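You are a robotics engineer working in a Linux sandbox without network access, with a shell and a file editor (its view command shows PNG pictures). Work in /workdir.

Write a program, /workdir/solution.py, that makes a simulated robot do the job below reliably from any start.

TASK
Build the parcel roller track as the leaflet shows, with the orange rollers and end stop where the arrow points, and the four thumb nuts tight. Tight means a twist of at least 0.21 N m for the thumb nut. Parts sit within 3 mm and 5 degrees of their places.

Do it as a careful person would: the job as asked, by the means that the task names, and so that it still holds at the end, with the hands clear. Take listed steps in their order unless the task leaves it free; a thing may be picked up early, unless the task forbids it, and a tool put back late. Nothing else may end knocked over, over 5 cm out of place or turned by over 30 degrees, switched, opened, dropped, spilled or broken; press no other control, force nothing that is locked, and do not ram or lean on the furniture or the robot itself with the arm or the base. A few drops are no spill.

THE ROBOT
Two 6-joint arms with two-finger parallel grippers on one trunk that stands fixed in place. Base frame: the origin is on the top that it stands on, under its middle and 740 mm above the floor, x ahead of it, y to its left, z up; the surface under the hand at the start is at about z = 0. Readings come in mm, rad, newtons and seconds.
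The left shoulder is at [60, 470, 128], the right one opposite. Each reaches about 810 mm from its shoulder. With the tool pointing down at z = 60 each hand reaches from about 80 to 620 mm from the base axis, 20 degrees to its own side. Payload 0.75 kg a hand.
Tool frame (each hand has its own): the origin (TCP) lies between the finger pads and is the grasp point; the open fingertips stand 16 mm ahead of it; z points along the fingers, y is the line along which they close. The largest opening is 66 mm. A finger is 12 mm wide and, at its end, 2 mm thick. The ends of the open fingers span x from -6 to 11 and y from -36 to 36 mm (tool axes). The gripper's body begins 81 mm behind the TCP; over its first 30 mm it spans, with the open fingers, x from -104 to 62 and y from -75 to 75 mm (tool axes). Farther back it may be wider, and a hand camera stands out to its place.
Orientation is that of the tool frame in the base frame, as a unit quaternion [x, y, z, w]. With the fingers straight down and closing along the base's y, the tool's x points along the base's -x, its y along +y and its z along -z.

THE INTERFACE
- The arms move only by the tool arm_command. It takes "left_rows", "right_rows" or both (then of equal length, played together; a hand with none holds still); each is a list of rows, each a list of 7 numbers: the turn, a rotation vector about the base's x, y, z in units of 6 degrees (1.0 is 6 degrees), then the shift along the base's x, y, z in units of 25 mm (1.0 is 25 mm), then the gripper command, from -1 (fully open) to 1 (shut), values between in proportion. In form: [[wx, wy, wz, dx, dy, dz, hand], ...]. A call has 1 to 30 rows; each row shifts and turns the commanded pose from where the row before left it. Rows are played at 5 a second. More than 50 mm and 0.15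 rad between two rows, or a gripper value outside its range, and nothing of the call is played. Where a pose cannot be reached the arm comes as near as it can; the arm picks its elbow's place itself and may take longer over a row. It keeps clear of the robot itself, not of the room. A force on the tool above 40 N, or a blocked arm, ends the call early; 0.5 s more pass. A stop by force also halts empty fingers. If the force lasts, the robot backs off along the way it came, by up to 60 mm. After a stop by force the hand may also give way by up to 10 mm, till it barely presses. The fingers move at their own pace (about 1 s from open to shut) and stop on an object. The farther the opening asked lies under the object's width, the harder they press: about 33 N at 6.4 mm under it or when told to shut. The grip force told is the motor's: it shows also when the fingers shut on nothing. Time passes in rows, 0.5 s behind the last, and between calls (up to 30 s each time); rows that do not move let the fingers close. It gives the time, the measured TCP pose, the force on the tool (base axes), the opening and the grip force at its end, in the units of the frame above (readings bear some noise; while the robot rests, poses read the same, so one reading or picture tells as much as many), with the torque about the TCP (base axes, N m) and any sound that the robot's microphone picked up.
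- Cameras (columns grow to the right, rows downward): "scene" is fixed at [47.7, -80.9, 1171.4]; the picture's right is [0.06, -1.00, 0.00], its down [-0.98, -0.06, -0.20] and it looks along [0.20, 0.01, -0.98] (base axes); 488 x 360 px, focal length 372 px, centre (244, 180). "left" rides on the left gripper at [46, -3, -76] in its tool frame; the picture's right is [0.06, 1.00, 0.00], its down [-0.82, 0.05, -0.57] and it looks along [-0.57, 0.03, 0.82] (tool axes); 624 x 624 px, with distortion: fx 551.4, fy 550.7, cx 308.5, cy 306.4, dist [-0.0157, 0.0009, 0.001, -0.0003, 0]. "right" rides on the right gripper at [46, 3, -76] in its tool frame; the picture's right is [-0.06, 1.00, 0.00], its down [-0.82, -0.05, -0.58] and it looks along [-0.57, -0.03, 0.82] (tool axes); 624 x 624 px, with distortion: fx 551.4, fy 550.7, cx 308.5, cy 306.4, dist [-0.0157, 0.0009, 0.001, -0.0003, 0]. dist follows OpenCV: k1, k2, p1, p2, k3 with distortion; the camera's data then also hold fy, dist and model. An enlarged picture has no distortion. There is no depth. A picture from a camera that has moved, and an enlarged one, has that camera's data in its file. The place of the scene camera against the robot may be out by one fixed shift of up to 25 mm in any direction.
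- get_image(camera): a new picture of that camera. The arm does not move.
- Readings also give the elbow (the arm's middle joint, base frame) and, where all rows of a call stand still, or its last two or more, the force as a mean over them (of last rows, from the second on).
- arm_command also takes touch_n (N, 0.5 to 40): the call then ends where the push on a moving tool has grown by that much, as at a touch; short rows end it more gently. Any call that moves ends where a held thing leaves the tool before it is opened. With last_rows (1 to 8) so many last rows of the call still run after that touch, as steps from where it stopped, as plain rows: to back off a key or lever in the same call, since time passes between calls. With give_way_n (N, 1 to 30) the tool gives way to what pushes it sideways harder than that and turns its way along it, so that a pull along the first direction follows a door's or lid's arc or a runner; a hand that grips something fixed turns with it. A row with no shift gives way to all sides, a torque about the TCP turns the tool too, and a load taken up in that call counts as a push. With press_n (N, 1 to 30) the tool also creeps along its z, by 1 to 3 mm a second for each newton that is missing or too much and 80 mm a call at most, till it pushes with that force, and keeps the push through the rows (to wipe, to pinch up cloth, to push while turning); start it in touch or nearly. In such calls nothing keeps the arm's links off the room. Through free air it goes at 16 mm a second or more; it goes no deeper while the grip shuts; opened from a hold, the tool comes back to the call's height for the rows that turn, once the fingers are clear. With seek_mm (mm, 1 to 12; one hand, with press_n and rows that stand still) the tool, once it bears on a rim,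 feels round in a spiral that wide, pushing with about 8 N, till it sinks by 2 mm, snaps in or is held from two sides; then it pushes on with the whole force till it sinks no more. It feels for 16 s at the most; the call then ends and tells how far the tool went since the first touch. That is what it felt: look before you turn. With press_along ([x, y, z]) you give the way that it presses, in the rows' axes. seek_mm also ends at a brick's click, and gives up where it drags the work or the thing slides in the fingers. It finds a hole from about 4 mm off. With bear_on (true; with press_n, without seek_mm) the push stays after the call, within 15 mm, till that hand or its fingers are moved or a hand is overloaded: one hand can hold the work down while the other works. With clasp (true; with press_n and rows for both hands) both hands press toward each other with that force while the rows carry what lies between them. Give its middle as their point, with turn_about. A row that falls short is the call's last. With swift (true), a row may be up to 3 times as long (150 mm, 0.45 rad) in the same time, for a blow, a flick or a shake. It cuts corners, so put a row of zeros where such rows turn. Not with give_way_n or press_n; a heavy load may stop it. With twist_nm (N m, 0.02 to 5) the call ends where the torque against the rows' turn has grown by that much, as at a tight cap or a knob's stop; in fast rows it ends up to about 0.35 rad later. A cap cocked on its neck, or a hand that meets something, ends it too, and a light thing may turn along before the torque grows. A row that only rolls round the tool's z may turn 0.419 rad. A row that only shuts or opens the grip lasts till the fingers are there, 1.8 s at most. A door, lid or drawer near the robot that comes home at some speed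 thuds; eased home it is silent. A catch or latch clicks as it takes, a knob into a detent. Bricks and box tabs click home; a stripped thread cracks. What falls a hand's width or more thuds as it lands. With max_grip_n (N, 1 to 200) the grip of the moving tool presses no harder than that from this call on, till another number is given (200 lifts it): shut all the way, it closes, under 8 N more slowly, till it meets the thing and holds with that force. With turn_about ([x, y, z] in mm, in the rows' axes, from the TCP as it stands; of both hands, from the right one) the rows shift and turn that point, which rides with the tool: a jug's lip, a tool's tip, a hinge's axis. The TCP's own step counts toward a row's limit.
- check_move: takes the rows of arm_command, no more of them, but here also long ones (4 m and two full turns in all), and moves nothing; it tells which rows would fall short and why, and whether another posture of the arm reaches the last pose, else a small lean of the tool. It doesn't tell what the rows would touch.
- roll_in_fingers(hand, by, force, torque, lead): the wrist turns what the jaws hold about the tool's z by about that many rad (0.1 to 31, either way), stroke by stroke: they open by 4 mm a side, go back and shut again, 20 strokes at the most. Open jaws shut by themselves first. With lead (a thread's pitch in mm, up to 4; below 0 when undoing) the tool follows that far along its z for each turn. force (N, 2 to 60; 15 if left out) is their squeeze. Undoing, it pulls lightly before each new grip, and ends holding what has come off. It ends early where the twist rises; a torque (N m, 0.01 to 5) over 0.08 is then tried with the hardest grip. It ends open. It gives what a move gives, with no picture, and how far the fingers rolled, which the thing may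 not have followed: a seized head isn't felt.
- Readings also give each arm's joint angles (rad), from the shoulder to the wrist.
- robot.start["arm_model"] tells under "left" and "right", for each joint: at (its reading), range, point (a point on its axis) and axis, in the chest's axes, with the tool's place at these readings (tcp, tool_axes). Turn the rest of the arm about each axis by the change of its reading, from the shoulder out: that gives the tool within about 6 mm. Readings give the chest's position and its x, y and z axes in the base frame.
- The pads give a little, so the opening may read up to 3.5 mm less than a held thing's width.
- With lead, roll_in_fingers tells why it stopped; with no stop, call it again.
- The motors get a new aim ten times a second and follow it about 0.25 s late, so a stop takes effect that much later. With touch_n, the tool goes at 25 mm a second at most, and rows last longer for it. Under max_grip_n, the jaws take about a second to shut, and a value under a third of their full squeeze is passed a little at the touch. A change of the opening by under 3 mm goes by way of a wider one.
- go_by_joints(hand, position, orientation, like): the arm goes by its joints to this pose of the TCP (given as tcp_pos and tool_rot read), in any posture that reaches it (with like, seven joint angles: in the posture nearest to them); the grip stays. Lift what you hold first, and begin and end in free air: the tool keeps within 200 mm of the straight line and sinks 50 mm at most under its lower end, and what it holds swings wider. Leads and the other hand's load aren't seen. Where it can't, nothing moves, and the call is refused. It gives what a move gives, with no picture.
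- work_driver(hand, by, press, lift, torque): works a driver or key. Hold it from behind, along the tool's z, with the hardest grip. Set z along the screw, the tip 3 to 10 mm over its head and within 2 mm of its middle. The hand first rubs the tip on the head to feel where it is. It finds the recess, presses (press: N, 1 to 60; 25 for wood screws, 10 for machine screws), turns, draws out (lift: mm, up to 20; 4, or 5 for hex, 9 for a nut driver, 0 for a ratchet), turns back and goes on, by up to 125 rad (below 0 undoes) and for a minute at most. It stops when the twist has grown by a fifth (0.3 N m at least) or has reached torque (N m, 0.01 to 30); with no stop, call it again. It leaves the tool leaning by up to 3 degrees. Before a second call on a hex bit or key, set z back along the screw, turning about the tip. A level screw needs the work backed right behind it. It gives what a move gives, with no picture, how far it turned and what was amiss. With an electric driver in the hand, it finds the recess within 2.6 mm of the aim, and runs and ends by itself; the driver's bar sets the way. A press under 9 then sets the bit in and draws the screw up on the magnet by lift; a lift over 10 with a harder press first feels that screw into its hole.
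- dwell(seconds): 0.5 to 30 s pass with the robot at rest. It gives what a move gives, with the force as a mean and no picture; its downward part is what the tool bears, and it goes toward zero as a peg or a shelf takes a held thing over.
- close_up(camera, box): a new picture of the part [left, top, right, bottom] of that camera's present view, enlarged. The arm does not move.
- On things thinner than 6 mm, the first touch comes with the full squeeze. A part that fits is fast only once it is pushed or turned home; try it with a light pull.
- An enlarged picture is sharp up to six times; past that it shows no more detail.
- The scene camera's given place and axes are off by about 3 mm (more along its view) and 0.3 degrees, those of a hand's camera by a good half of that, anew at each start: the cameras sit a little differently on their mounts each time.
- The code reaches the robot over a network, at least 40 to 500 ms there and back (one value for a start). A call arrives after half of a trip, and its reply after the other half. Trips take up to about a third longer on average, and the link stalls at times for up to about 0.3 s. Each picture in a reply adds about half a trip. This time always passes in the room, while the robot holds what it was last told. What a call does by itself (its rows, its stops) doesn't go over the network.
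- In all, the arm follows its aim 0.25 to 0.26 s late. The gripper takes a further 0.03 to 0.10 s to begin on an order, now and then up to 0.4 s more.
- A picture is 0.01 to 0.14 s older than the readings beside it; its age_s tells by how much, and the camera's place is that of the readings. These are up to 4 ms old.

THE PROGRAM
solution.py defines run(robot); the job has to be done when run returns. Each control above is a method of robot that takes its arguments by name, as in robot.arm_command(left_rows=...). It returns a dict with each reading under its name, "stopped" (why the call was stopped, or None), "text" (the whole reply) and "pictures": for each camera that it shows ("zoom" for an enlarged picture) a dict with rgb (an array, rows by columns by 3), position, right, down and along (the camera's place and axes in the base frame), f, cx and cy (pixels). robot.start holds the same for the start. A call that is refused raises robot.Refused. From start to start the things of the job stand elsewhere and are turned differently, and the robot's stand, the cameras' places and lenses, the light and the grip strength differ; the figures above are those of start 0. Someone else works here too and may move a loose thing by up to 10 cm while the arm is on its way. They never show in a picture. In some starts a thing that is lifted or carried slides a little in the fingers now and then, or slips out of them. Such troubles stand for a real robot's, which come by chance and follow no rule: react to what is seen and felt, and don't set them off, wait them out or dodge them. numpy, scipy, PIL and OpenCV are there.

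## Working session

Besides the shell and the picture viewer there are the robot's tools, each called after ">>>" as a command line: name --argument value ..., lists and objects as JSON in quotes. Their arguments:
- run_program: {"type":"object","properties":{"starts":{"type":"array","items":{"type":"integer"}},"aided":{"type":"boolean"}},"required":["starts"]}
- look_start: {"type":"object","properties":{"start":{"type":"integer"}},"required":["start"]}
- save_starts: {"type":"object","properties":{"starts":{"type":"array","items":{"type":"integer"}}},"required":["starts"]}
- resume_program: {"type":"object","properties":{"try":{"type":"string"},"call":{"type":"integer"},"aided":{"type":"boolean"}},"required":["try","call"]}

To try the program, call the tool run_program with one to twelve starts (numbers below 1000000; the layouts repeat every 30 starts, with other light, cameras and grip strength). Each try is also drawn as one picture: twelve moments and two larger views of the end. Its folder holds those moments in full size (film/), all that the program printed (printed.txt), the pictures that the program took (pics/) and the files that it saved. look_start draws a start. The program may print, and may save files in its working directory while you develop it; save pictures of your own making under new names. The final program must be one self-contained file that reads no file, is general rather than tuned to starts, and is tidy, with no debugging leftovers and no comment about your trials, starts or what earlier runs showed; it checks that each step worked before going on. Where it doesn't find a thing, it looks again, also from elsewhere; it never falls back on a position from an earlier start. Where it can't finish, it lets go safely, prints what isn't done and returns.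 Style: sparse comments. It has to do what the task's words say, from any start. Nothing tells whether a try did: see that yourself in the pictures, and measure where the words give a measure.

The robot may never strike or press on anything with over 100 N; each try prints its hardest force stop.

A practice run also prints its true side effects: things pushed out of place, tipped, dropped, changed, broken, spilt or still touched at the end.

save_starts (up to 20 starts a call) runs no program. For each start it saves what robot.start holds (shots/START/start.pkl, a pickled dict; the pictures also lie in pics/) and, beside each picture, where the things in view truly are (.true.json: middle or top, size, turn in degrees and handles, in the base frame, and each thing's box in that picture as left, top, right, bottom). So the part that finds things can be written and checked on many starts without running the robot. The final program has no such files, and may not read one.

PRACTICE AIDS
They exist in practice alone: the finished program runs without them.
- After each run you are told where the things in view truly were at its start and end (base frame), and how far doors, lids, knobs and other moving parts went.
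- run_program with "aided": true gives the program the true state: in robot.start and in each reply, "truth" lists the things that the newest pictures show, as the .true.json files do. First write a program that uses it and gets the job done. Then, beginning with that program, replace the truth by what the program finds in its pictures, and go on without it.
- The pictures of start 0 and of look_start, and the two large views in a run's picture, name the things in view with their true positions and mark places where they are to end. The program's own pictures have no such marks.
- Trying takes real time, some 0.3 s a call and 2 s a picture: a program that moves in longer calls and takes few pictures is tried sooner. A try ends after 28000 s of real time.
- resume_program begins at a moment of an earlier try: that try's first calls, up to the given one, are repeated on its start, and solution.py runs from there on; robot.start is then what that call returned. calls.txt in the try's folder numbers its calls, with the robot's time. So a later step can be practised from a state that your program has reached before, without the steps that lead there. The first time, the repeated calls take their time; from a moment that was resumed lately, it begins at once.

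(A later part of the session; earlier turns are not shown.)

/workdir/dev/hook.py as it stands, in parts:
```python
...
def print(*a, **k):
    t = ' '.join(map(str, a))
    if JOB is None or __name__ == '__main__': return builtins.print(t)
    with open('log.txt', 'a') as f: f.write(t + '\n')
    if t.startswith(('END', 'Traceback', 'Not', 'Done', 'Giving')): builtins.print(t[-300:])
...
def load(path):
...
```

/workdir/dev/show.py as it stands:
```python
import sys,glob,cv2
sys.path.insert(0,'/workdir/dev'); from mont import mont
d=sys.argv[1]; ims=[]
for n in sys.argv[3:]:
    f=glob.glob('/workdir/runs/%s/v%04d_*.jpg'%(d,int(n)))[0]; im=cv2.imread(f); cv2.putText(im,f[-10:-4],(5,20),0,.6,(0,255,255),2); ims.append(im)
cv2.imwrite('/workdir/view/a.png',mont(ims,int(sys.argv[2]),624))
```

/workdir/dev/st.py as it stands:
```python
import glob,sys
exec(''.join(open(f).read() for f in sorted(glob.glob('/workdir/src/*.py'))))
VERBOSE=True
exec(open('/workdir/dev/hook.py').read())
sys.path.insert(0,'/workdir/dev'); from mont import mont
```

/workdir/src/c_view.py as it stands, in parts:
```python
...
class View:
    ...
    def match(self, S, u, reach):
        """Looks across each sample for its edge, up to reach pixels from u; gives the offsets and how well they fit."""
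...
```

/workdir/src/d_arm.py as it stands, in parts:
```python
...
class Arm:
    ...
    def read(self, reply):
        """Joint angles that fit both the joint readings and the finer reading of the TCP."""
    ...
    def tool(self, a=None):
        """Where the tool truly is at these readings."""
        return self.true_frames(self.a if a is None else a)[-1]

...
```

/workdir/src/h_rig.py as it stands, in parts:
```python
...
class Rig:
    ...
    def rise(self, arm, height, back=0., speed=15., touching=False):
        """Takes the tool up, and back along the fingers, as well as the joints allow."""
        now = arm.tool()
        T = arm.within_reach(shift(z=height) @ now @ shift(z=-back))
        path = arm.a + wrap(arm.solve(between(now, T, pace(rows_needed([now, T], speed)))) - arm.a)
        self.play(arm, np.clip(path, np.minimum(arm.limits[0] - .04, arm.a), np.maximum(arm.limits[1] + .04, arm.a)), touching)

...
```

View /workdir/runs/035_start28/film.png

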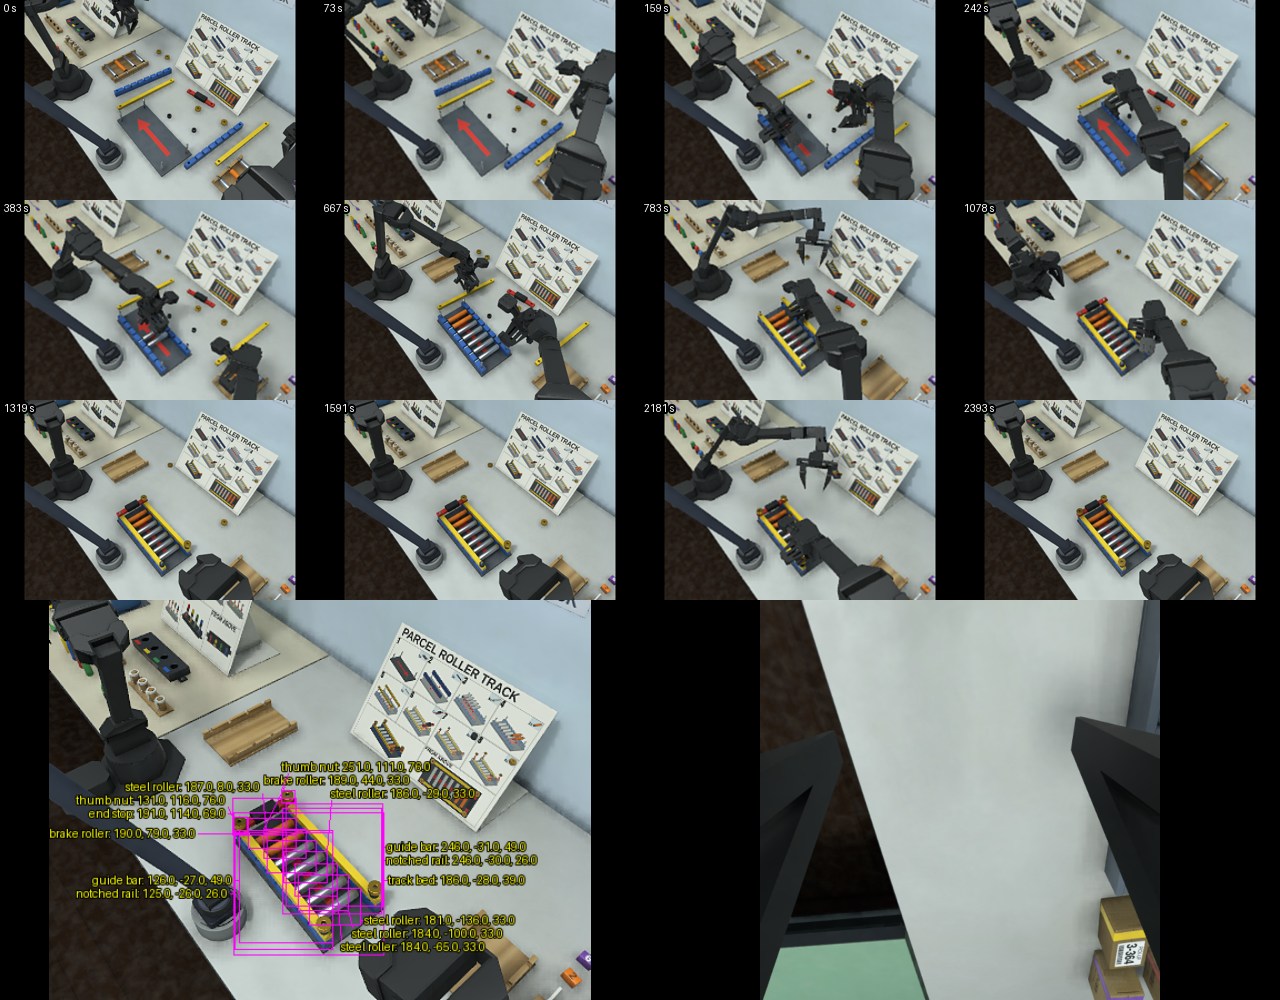

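```bash
cd /workdir; sed -n 450,484p runs/035_start22/log.txt | cut -c1-200; for s in 16 23 24 28 7 21 25 27 29 10; do grep -B2 -E "^(Not done|Done)" runs/035_start$s/log.txt | grep " v" | tail -1 | cut -c1-200; done; cat > dev/w1.py <<'E'
exec(open('/workdir/dev/st.py').read())
L=pickle.load(open('/workdir/runs/035_start22/moves.pkl','rb'))
J,n=load('/workdir/runs/035_start22/state_'+sorted(f[6:] for f in os.listdir('/workdir/runs/035_start22') if f.startswith('state') and 'stop' in f)[1])
arm=J.world.arms['right']
print(arm.lengths, arm.bend, arm.limits)
for m in L:
    if 543<=m[0]<=561: print(m[0],m[2],arm.tool(m[3])[:3,3],arm.tool(m[4])[:3,3],m[3],(m[4]-m[3])*1000,m[7])
E
python3 dev/w1.py
```

```text
   acquire stop True [ 465. -113.    1.]
   acquire stop True [ 466. -113.    0.]
  pick stop at [ 466. -113.    0.] cost 12.4: right x0 face0 tilt10 relay(320,0)
      g533 z78.5 e[ 0.8  -0.48 -4.01] r[-0.27  0.19  0.11] f[ 6.  4. -1.]
   v534 r sh0.74 bed(179.9 15.4 102.47) stop 111:0.87 low:
      g536 z49.2 e[ 0.44  0.39 -4.17] r[-0.28  0.41 -0.06] f[-0.  1.  2.]
   v537 r sh0.69 bed(179.9 15.4 102.47) stop 128:0.86 low:
      g538 z49.0 e[-0.59 -0.69 -5.15] r[-0.1   0.33  0.07] f[ 6.  4. -1.]
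      g539 z49.0 e[-0.04 -1.09 -1.8 ] r[-0.29  0.26  0.04] f[-0.  1. -2.]
      g540 z28.0 e[ 0.3   0.05 -2.9 ] r[-0.36  0.31  0.42] f[-1. -1.  2.]
      g541 z22.1 e[1.37 0.94 1.76] r[ 0.31 -0.18  0.17] f[ 3.  1. -1.]
      g542 z22.1 e[0.84 0.53 1.68] r[ 0.17 -0.01  0.15] f[-1. -0.  1.]
      g543 z22.1 e[0.84 0.44 1.58] r[ 0.16 -0.01  0.14] f[-1. -0.  1.]
      g544 z22.1 e[0.48 0.35 0.89] r[0.14 0.02 0.14] f[1. 1. 1.]
   width 25.10
      rise546 z27.6 f[-0. -0. -4.]
      g547 z22.8 e[ 0.24  0.48 -0.06] r[-0.05  0.18  0.16] f[0. 0. 4.]
      rise549 z25.4 f[-0.  1. -3.]
      rise550 z30.6 f[ 1.  0. -3.]
      rise551 z35.8 f[-0.  1. -2.]
      rise552 z41.9 f[ 1.  0. -3.]
      rise553 z47.4 f[ 1. -0. -2.]
      rise554 z52.3 f[ 0.  0. -3.]
      rise555 z57.0 f[-1.  0. -3.]
      rise556 z61.4 f[ 0.  1. -2.]
      rise557 z66.2 f[ 0.  0. -3.]
      rise558 z70.3 f[-0. -1. -3.]
      rise559 z76.4 f[-1.  0. -2.]
Trying again: the end stop sticks
      rise562 z102.2 f[ 1.  0. -2.]
      rise563 z109.8 f[-1. -0. -2.]
      rise564 z114.7 f[ 0.  0. -3.]
      rise565 z121.9 f[-1.  0. -2.]
== stop call 566 t 857 lost ['stop']
   v578 s sh0.73 bed(179.9 15.4 102.46)  low:rai0.32 ora0.22 ora0.44
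   v1134 l sh0.67 bed(156.4 34.3 83.74) nut 49:0.88 off[ 0.53  0.01  0.4  -0.07  0.26 -0.  ] low:rai0.00 rai0.39 ora0.48 ste0.09 ste0.38 ste0.10 ste0.48 nut0.48
   v1084 l sh0.78 bed(196.7 40.4 -93.55) nut 46:0.79 off[ 0.    0.28  0.22 -0.07  0.04 -0.  ] low:rai0.00 ste0.29 nut0.43
   v1059 l sh0.66 bed(191.5 33.6 -107.63) nut 50:0.87 off[ 0.22 -0.06 -0.32  0.19  0.01  0.  ] low:rai0.32 ora0.38 ste0.19 ste0.15 ste0.25 ste0.29 ste0.15 nut0.25
   v1503 r sh0.77 bed(182.2 -27.0 87.92)  low:rai0.30 rai0.02
   v1080 l sh0.60 bed(307.7 37.6 -93.93) nut 51:0.75 off[ 0.09  0.27 -0.12 -0.01 -0.19  0.  ] low:sto0.31 ora0.41 ste0.37 ste0.48 ste0.36 ste0.38
   v1047 l sh0.60 bed(242.0 9.1 85.98) nut 41:0.76 off[ 0.22  0.01 -0.12  0.03 -0.08 -0.  ] low:rai0.40 rai0.25 ora0.31 ora0.24 ste0.49 ste0.42
   v1174 l sh0.73 bed(305.4 11.5 -89.00) nut 37:0.94 off[ 0.2  -0.03 -0.1   0.06 -0.09 -0.  ] low:rai0.46 ora0.38 ste0.34 ste0.45 ste0.31
   v1159 l sh0.81 bed(214.9 9.9 -54.24)  low:rai0.43 rai0.34
   v1076 l sh0.63 bed(239.5 83.5 -86.00) nut 50:0.91 off[ 0.05  0.08 -0.35  0.09 -0.04  0.  ] low:rai0.40 rai0.23 ste0.47
   v1081 r sh0.61 bed(178.5 -0.9 -84.32)  low:rai0.00 sto0.45 ora0.24 ste0.20 ste0.38 ste0.36 ste0.24 ste0.43
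(np.float64(305.83137510726397), np.float64(300.04822945653257), np.float64(199.72668825172062)) 0.19601551696023972 [[-2.99 -1.76  0.68 -1.6   0.3  -2.99]
 [ 2.99  1.16  3.05  1.6   2.14  2.99]]
543 right [ 466.21 -112.53   22.07] [ 467.05 -112.09   23.65] [ 0.69  0.69  1.24  0.08  1.08 -0.79] [-1.28  0.33 -5.88  2.6   4.28 -4.15] [-1.2 -0.2  1.4]
544 right [ 466.21 -112.53   22.07] [ 466.69 -112.18   22.96] [ 0.69  0.69  1.24  0.08  1.08 -0.79] [-0.98  0.39 -3.55  2.69  2.38 -4.12] [1.3 1.3 0.6]
546 right [ 466.45 -112.4    36.78] [ 465.12 -113.69   27.57] [ 0.69  0.67  1.22  0.08  1.12 -0.79] [ 0.21 17.2  -0.57 -1.79  1.73  0.14] [-0.5 -0.2 -3.5]
547 right [ 466.46 -112.4    22.78] [ 466.69 -111.93   22.71] [ 0.69  0.69  1.24  0.09  1.08 -0.8 ] [-0.21  4.14 -7.51  1.41  6.78 -2.61] [0.4 0.  3.8]
549 right [ 466.31 -112.79   34.57] [ 464.66 -113.91   25.37] [ 0.69  0.68  1.22  0.08  1.12 -0.79] [ 0.53 14.89  3.92 -0.63 -3.23  4.85] [-0.2  1.1 -2.9]
550 right [ 464.66 -113.91   39.37] [ 463.89 -115.27   30.58] [ 0.69  0.67  1.2   0.08  1.15 -0.78] [-0.18 14.97  2.36 -2.56 -3.23  4.71] [ 0.6  0.1 -3. ]
551 right [ 463.88 -115.27   44.58] [ 462.68 -116.77   35.81] [ 0.69  0.67  1.19  0.08  1.18 -0.77] [-0.04 13.02  5.94 -2.04 -4.87  3.62] [-0.4  0.8 -2.5]
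552 right [ 462.68 -116.78   49.81] [ 461.04 -118.33   41.92] [ 0.69  0.67  1.17  0.07  1.21 -0.76] [ 0.22  9.32  9.73 -1.46 -6.3   5.54] [ 0.7  0.  -2.9]
553 right [ 461.04 -118.33   55.92] [ 459.54 -120.3    47.41] [ 0.69  0.67  1.16  0.07  1.24 -0.75] [ -0.34   7.53  15.18  -1.87 -11.8    3.79] [ 1.  -0.5 -2.3]
554 right [ 459.54 -120.3    61.41] [ 458.13 -121.96   52.3 ] [ 0.69  0.66  1.15  0.07  1.27 -0.74] [  0.16   9.06  14.53  -2.31 -12.36   3.74] [ 0.   0.5 -3.3]
555 right [ 458.13 -121.97   66.3 ] [ 457.06 -123.52   56.98] [ 0.69  0.66  1.14  0.06  1.29 -0.73] [ -0.08   9.98  13.6   -2.32 -12.52   5.37] [-0.6  0.4 -2.8]
556 right [ 457.05 -123.52   70.98] [ 455.67 -125.33   61.42] [ 0.69  0.65  1.13  0.06  1.32 -0.72] [ -0.2    8.86  16.48  -2.03 -13.47   3.74] [ 0.5  1.1 -1.9]
557 right [ 455.67 -125.33   75.42] [ 453.25 -127.     66.2 ] [ 0.69  0.65  1.12  0.06  1.34 -0.72] [-0.15 10.74 12.31  1.46 -4.33  0.44] [ 0.2  0.  -3.1]
558 right [ 453.25 -127.     80.2 ] [ 452.12 -128.25   70.34] [ 0.69  0.65  1.11  0.06  1.38 -0.71] [ -0.01  10.66  14.47  -1.2  -13.01   2.48] [-0.2 -0.7 -2.9]
559 right [ 452.12 -128.25   84.34] [ 450.45 -129.51   76.43] [ 0.69  0.65  1.09  0.06  1.4  -0.7 ] [ 0.08  9.47 10.19  0.06 -4.57 -0.42] [-1.1  0.4 -1.9]
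```

```bash
cd /workdir; python3 - <<'E'
import glob,re,numpy as np
F=[]
for f in glob.glob('runs/03[1-5]_*/log.txt'):
    for l in open(f):
        m=re.match(r'\s+rise(\d+) z(\S+) f\[(.*)\]',l)
        if m:
            v=np.array(m.group(3).split(),float); F.append(v)
            if v[2]<-9 or np.hypot(*v[:2])>10: print(f,l.strip())
F=np.array(F); print(len(F),np.percentile(F[:,2],[0.1,1,10,50,90,99]))
E
grep -h pressed runs/035_*/log.txt -A1 | grep -v "^--" | paste - - | awk '{print $3,$5,$6,$8,$9,$11,$13}' | column -t | head -90
```

```text
1397 [-6. -5. -4. -3. -2.  0.]bash: column: command not found
```

```bash
cd /workdir; for s in 7 10 16 21 22 23 24 25 27 29 26; do echo "# $s"; grep -h pressed runs/035_start$s/log.txt -A1 | grep -v "^--" | paste - - | awk '{print $3,"|",$5,$6,"|",$8,$9,"|",$11,$13}'; done
```

```text
# 7
78.0 | 1.95 -2.97 | -1.30 3.31 | False 81.9
77.7 | 0.12 0.06 | 0.12 0.07 | False 83.7
77.3 | 1.49 1.41 | 2.01 0.41 | True 75.6
76.1 | 0.59 1.31 | 1.32 -0.58 | True 75.7
76.2 | -0.22 -0.68 | -0.08 -0.71 | True 75.8
75.9 | 0.81 -1.42 | -0.66 -1.49 | True 75.8
# 10
77.7 | 0.48 -0.66 | -0.77 -0.26 | True 76.4
78.5 | 1.87 -1.96 | -0.99 2.52 | False 83.8
77.0 | -0.31 -1.15 | -1.17 0.19 | True 76.2
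76.6 | -0.43 0.38 | 0.26 -0.51 | True 76.0
76.3 | 0.09 0.63 | 0.07 0.63 | True 76.0
# 16
76.2 | -0.94 0.20 | 0.93 -0.22 | True 75.8
76.3 | -0.42 0.24 | 0.40 -0.28 | True 75.9
78.0 | 0.53 -3.48 | -2.41 2.56 | False 84.4
75.9 | -0.01 0.21 | 0.16 -0.13 | True 75.4
76.4 | 0.19 -0.57 | 0.16 0.58 | True 75.9
# 21
77.7 | 0.79 -0.17 | -0.75 0.30 | True 76.0
76.8 | -0.08 -0.04 | 0.06 -0.07 | True 76.4
78.7 | 1.20 -3.78 | -2.58 -3.01 | False 82.9
78.5 | 2.15 -3.07 | -3.18 -1.98 | False 82.1
78.6 | -1.09 -1.11 | 0.57 -1.45 | False 83.8
76.6 | -0.52 0.39 | 0.63 0.16 | True 76.8
77.0 | -0.31 -1.00 | -1.00 0.31 | True 76.4
# 22
75.7 | 0.52 0.42 | 0.48 0.47 | True 75.4
76.7 | 0.65 -0.30 | -0.70 0.15 | True 76.0
76.2 | -0.97 0.43 | 0.12 -1.05 | True 76.1
76.0 | -0.64 0.32 | 0.71 -0.02 | True 75.4
# 23
76.3 | 0.02 0.55 | 0.16 -0.53 | True 75.7
76.0 | 0.16 0.93 | 0.86 -0.37 | True 75.4
78.6 | 3.77 -3.97 | -5.01 -2.22 | False 84.9
78.3 | 1.90 -2.79 | -2.82 -1.85 | False 86.0
76.5 | -0.75 -0.68 | 0.43 -0.92 | True 76.2
76.5 | -0.11 -0.30 | -0.01 -0.32 | True 76.2
# 24
76.1 | -0.32 -0.28 | 0.15 -0.39 | True 75.9
76.1 | -0.84 0.14 | 0.70 -0.49 | True 75.6
76.0 | 1.03 0.68 | 0.98 0.75 | True 75.6
77.9 | 2.61 -5.29 | -3.15 -4.98 | False 82.9
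76.1 | -0.59 -0.62 | 0.51 -0.68 | True 75.5
# 25
78.4 | -0.97 0.84 | 0.25 -1.26 | False 84.5
78.4 | -0.97 -0.38 | -0.80 -0.66 | False 84.3
78.5 | 1.83 -0.00 | 0.90 1.60 | False 85.5
78.4 | -0.55 -1.37 | -1.46 0.19 | False 86.0
78.0 | 0.08 2.07 | 1.85 -0.92 | True 77.5
77.9 | -1.31 0.96 | 0.19 -1.61 | False 82.8
79.0 | 1.44 -4.27 | -2.97 3.38 | False 83.2
78.2 | 2.12 -1.70 | -0.45 2.68 | False 84.9
78.0 | -1.29 -1.13 | -1.61 -0.58 | True 75.8
76.5 | 0.22 -0.34 | -0.31 -0.25 | True 76.0
76.2 | -0.02 -0.32 | 0.03 -0.32 | True 76.0
# 27
77.1 | 0.09 -0.74 | -0.18 0.72 | True 76.7
78.1 | 2.66 -1.44 | -3.01 0.29 | False 84.3
76.2 | -1.10 0.73 | 1.32 -0.01 | True 75.7
76.6 | 1.89 -1.56 | -0.61 2.38 | True 75.7
76.4 | 0.31 0.38 | 0.21 0.44 | True 76.0
# 29
76.5 | -0.30 -0.49 | 0.34 -0.46 | True 76.1
78.1 | 0.03 -1.00 | -0.65 0.76 | False 86.3
76.1 | 0.48 0.13 | 0.44 0.22 | True 75.2
76.9 | 0.94 -0.45 | -1.03 -0.17 | True 76.3
76.6 | 0.43 -0.61 | -0.45 -0.59 | True 76.0
# 26
76.3 | 0.24 -0.25 | -0.31 -0.15 | True 75.9
76.0 | 0.18 -1.07 | 0.01 -1.08 | True 75.6
73.9 | -0.19 -0.09 | -0.18 -0.11 | False 77.9
74.2 | 1.18 -4.69 | -3.30 3.53 | False 80.1
73.9 | 1.54 -0.39 | 0.50 1.51 | False 80.1
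73.7 | -0.92 -1.16 | -1.47 -0.16 | False 80.0
73.7 | -1.30 1.40 | 0.51 -1.84 | False 78.5
```

```bash
cd /workdir; n=$(grep -n "pick nut" runs/035_start25/log.txt | head -1 | cut -d: -f1); sed -n "$n,+75p" runs/035_start25/log.txt | cut -c1-220
```

```text
  pick nut at [ 526. -373.   -0.] cost 4.4: right x0 face0 tilt0 goal [142.  60.  69.]
      g625 z76.0 e[ 0.28 -0.47  0.22] r[-0.05 -0.05 -0.04] f[1. 1. 2.]
   v626 r sh0.45 bed(305.5 11.1 -89.45) nut 68:0.65 low:
      g628 z39.0 e[-0.59 -0.09  0.19] r[-0.06 -0.11 -0.37] f[ 1. -1.  2.]
   v629 r sh0.58 bed(305.5 11.1 -89.45) nut 82:0.79 low:
      g630 z25.0 e[-0.99  0.15  0.26] r[-0.02 -0.14 -0.19] f[1. 0. 1.]
      g631 z19.0 e[ 0.51  0.56 -0.21] r[0.08 0.08 0.47] f[-3. -0.  0.]
      g632 z19.0 e[0.49 0.26 1.02] r[ 0.15 -0.24  0.06] f[ 5.  1. -1.]
   width 24.90
      rise634 z84.1 f[ 1. -0. -2.]
   v635 r sh0.59 bed(305.5 11.1 -89.45) nut 79:0.81 slid[ 0.6   0.74 -0.48 -0.04  0.27 -0.01] sd[0.94 0.58 0.79 0.35 0.43 0.16] low:
      g637 z113.7 e[ 2.21 -0.24 -0.15] r[ 0.24 -0.13 -0.02] f[0. 1. 1.]
      g640 z106.7 e[0.55 1.77 2.23] r[ 0.23 -0.25  0.07] f[ 0. -0.  1.]
      g641 z106.7 e[-0.54  0.83 -0.1 ] r[ 0.08 -0.11  0.28] f[2. 2. 1.]
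   v642 l sh0.73 bed(305.6 11.4 -89.36) nut 38:0.50 slid[ 0.5   0.67 -1.95 -0.02  0.19 -0.01] sd[0.39 0.32 0.35 0.48 1.2  0.16] low:nut0.50
   v643 r sh0.65 bed(305.6 11.4 -89.36) nut 74:0.56 slid[ 0.5   0.67 -1.95 -0.02  0.19 -0.01] sd[0.39 0.32 0.35 0.48 1.2  0.16] low:rai0.42 ora0.41
      g644 z107.2 e[-0.86 -0.75 -1.08] r[0.04 0.05 0.26] f[3. 3. 0.]
      g645 z107.2 e[0.04 0.12 1.16] r[ 0.15 -0.04 -0.14] f[-3. -3. -2.]
   v646 l sh0.69 bed(305.6 11.3 -89.35) nut 39:0.36 slid[ 0.59  0.64 -1.88 -0.01  0.08 -0.01] sd[0.35 0.27 0.3  0.48 1.11 0.15] low:nut0.36
   v647 r sh0.68 bed(305.6 11.3 -89.35) nut 72:0.60 slid[ 0.59  0.64 -1.88 -0.01  0.08 -0.01] sd[0.35 0.27 0.3  0.48 1.11 0.15] low:rai0.50 ora0.41
      g648 z107.1 e[1.   0.85 0.77] r[ 0.17 -0.04 -0.09] f[ 3.  4. -1.]
      g649 z107.1 e[-0.39  0.5  -0.59] r[-0.    0.08 -0.15] f[ 4.  4. -1.]
   v650 l sh0.72 bed(305.7 11.3 -89.36) nut 38:0.35 slid[ 0.59  0.63 -1.78  0.   -0.01 -0.01] sd[0.33 0.24 0.28 0.48 1.04 0.15] low:nut0.35
   v651 r sh0.69 bed(305.7 11.3 -89.36) nut 72:0.59 slid[ 0.59  0.63 -1.78  0.   -0.01 -0.01] sd[0.33 0.24 0.28 0.48 1.04 0.15] low:rai0.50 ora0.44
      g652 z107.0 e[-0.88  0.43 -0.02] r[ 0.02  0.14 -0.02] f[ 3.  3. -0.]
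      g653 z107.0 e[0.4  0.43 0.17] r[ 0.21 -0.04 -0.01] f[ 0.  2. -1.]
   v654 l sh0.70 bed(305.7 11.3 -89.36) nut 38:0.37 slid[ 0.61  0.63 -1.73  0.01 -0.09 -0.01] sd[0.32 0.23 0.28 0.48 0.99 0.14] low:nut0.37
   v655 r sh0.70 bed(305.7 11.3 -89.36) nut 72:0.67 slid[ 0.61  0.63 -1.73  0.01 -0.09 -0.01] sd[0.32 0.23 0.28 0.48 0.99 0.14] low:ora0.41
      g656 z107.0 e[ 0.46 -0.46  0.11] r[ 0.1  -0.03 -0.  ] f[ 4.  4. -0.]
      g657 z104.5 e[ 0.89 -0.83 -0.45] r[-0.08 -0.13 -0.03] f[ 0. -0.  1.]
      g658 z104.5 e[-0.22 -0.86 -0.11] r[-0.17  0.14 -0.07] f[-1. -0. -1.]
      g659 z101.5 e[0.18 0.39 0.41] r[ 0.21 -0.1  -0.04] f[ 0. -0.  2.]
   pressed z 78.4 tool -0.97 0.84 watcher 0.25 -1.26
   thread False z 84.5 [-0.2 -0.6 -2.9]
      rise663 z118.0 f[ 1. -0. -3.]
      g664 z108.0 e[-0.72 -0.28 -0.03] r[-0.08  0.16 -0.24] f[-0. -0.  0.]
   v665 l sh0.68 bed(305.9 11.2 -89.20) nut 37:0.24 slid[-0.47  0.58 -3.2   0.06 -0.2  -0.01] sd[0.4  0.29 0.36 0.57 1.35 0.16] low:nut0.24
   v666 r sh0.70 bed(305.9 11.2 -89.20) nut 70:0.68 slid[-0.47  0.58 -3.2   0.06 -0.2  -0.01] sd[0.4  0.29 0.36 0.57 1.35 0.16] low:ora0.48
      g667 z106.0 e[-0.08 -0.62  0.21] r[-0.03  0.04 -0.03] f[ 4.  3. -1.]
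      g668 z103.0 e[ 0.28 -0.21  1.32] r[ 0.23 -0.33 -0.05] f[ 0. -1.  2.]
   pressed z 78.4 tool -0.97 -0.38 watcher -0.80 -0.66
   thread False z 84.3 [-0.3 -0.5 -3.4]
      rise672 z119.3 f[ 1.  1. -3.]
      g673 z109.5 e[ 0.4  -0.72 -0.05] r[-0.06  0.12 -0.44] f[1. 1. 1.]
   v674 l sh0.75 bed(306.1 11.3 -89.05) nut 31:0.66 slid[-2.65  0.54 -3.18  0.07  0.75 -0.01] sd[0.41 0.29 0.31 0.57 1.27 0.16] low:
   v675 r sh0.63 bed(306.1 11.3 -89.05) nut 72:0.48 slid[-2.65  0.54 -3.18  0.07  0.75 -0.01] sd[0.41 0.29 0.31 0.57 1.27 0.16] low:ora0.49 nut0.48
      g676 z108.5 e[-2.52 -1.5  -0.4 ] r[-0.2   0.46 -0.07] f[ 2.  2. -1.]
      g677 z108.5 e[0.76 0.8  2.74] r[ 0.53 -0.07 -0.12] f[-2. -3. -2.]
      g678 z108.5 e[0.88 0.24 0.86] r[ 0.09 -0.21 -0.2 ] f[-0. -1.  2.]
      g679 z108.5 e[-0.34 -1.06 -0.41] r[-0.36  0.24  0.1 ] f[-2. -1. -1.]
      g680 z108.5 e[-0.29  0.43 -0.32] r[0.07 0.23 0.12] f[ 3.  4. -0.]
   v681 l sh0.70 bed(306.2 11.3 -89.07) nut 30:0.33 slid[-2.61  0.5  -3.05  0.07  0.72 -0.01] sd[0.37 0.26 0.29 0.57 1.18 0.15] low:nut0.33
   v682 r sh0.54 bed(306.2 11.3 -89.07) nut 72:0.46 slid[-2.61  0.5  -3.05  0.07  0.72 -0.01] sd[0.37 0.26 0.29 0.57 1.18 0.15] low:bar0.20 ora0.44 nut0.46
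      g683 z108.3 e[-0.04 -0.03  1.52] r[0.28 0.06 0.09] f[ 2.  2. -1.]
   v684 l sh0.72 bed(306.3 11.3 -89.10) nut 30:0.33 slid[-2.57  0.49 -2.96  0.08  0.68 -0.01] sd[0.36 0.24 0.28 0.56 1.12 0.14] low:nut0.33
   v685 r sh0.67 bed(306.3 11.3 -89.10) nut 72:0.46 slid[-2.57  0.49 -2.96  0.08  0.68 -0.01] sd[0.36 0.24 0.28 0.56 1.12 0.14] low:ora0.44 nut0.46
      g686 z108.3 e[1.36 0.07 3.01] r[ 0.57 -0.31  0.05] f[3. 3. 0.]
      g687 z108.3 e[ 0.74 -0.94 -1.02] r[-0.26 -0.1   0.  ] f[-2. -4. -1.]
      g688 z108.3 e[0.63 0.07 0.21] r[-0.13  0.05 -0.03] f[ 0.  0. -2.]
   v689 l sh0.73 bed(306.4 11.3 -89.12) nut 30:0.45 slid[-2.54  0.47 -2.9   0.1   0.64 -0.01] sd[0.34 0.23 0.28 0.55 1.06 0.14] low:nut0.45
   v690 r sh0.65 bed(306.4 11.3 -89.12) nut 72:0.50 slid[-2.54  0.47 -2.9   0.1   0.64 -0.01] sd[0.34 0.23 0.28 0.55 1.06 0.14] low:ora0.41
      g691 z108.2 e[1.19 0.53 0.68] r[ 0.21 -0.22  0.11] f[ 4.  4. -0.]
      g692 z108.2 e[-0.01 -1.12  0.4 ] r[-0.12  0.08 -0.02] f[ 1. -0.  0.]
      g693 z108.2 e[ 0.17 -0.33  0.08] r[-0.01  0.06 -0.02] f[-3. -4. -0.]
      g694 z105.7 e[1.44 0.64 1.37] r[ 0.38 -0.29  0.13] f[-0. -0.  1.]
      g695 z105.7 e[ 0.06 -0.91 -1.43] r[-0.28  0.29 -0.05] f[-0. -0. -1.]
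      g696 z102.7 e[ 0.08 -0.27  0.25] r[-0.03  0.07 -0.13] f[ 4.  5. -0.]
   pressed z 78.5 tool 1.83 -0.00 watcher 0.90 1.60
   thread False z 85.5 [ 0.3 -0.1 -3.8]
      rise700 z118.9 f[ 0.  1. -3.]
      g701 z109.2 e[-1.55 -1.08 -1.09] r[-0.52  0.57 -0.35] f[-1. -1.  0.]
      g702 z109.2 e[-0.28  0.35 -0.91] r[-0.1   0.21  0.18] f[ 3.  2. -1.]
   v703 l sh0.71 bed(306.2 11.1 -89.05) nut 30:0.45 slid[-2.54  0.46 -2.86  0.11  0.6  -0.01] sd[0.35 0.26 0.28 0.55 1.01 0.16] low:nut0.45
   v704 r sh0.65 bed(306.2 11.1 -89.05) nut 72:0.44 slid[-2.54  0.46 -2.86  0.11  0.6  -0.01] sd[0.35 0.26 0.28 0.55 1.01 0.16] low:rai0.50 ora0.44 nut0.44
      g705 z108.2 e[1.2  1.6  2.21] r[ 0.48 -0.34  0.18] f[ 4.  4. -1.]
      g706 z108.2 e[ 0.2  -0.07  1.05] r[ 0.04 -0.15  0.14] f[ 0. -0.  1.]
```

```bash
cd /workdir; python3 dev/show.py 035_start25 3 629 635 643 642 674 675; grep -h -A12 "pick nut" runs/035_*/log.txt | grep width | awk '{print $2}' | sort -n | tr '\n' ' '
```

```text
24.70 24.70 24.80 24.90 24.90 24.90 24.90 24.90 24.90 24.90 24.90 24.90 24.90 24.90 25.00 25.00 25.00 25.00 25.10 25.10 25.10 25.10 25.10 25.20 25.20 25.30 25.30 25.30 25.30 25.30 25.40 25.40 25.40 25.50 25.90 26.10 26.60 26.60 26.70 26.70 26.80 26.80 26.80 26.90 26.90 26.90 26.90 26.90 27.00 27.10 27.10 27.10 27.10 27.20 27.20 
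```

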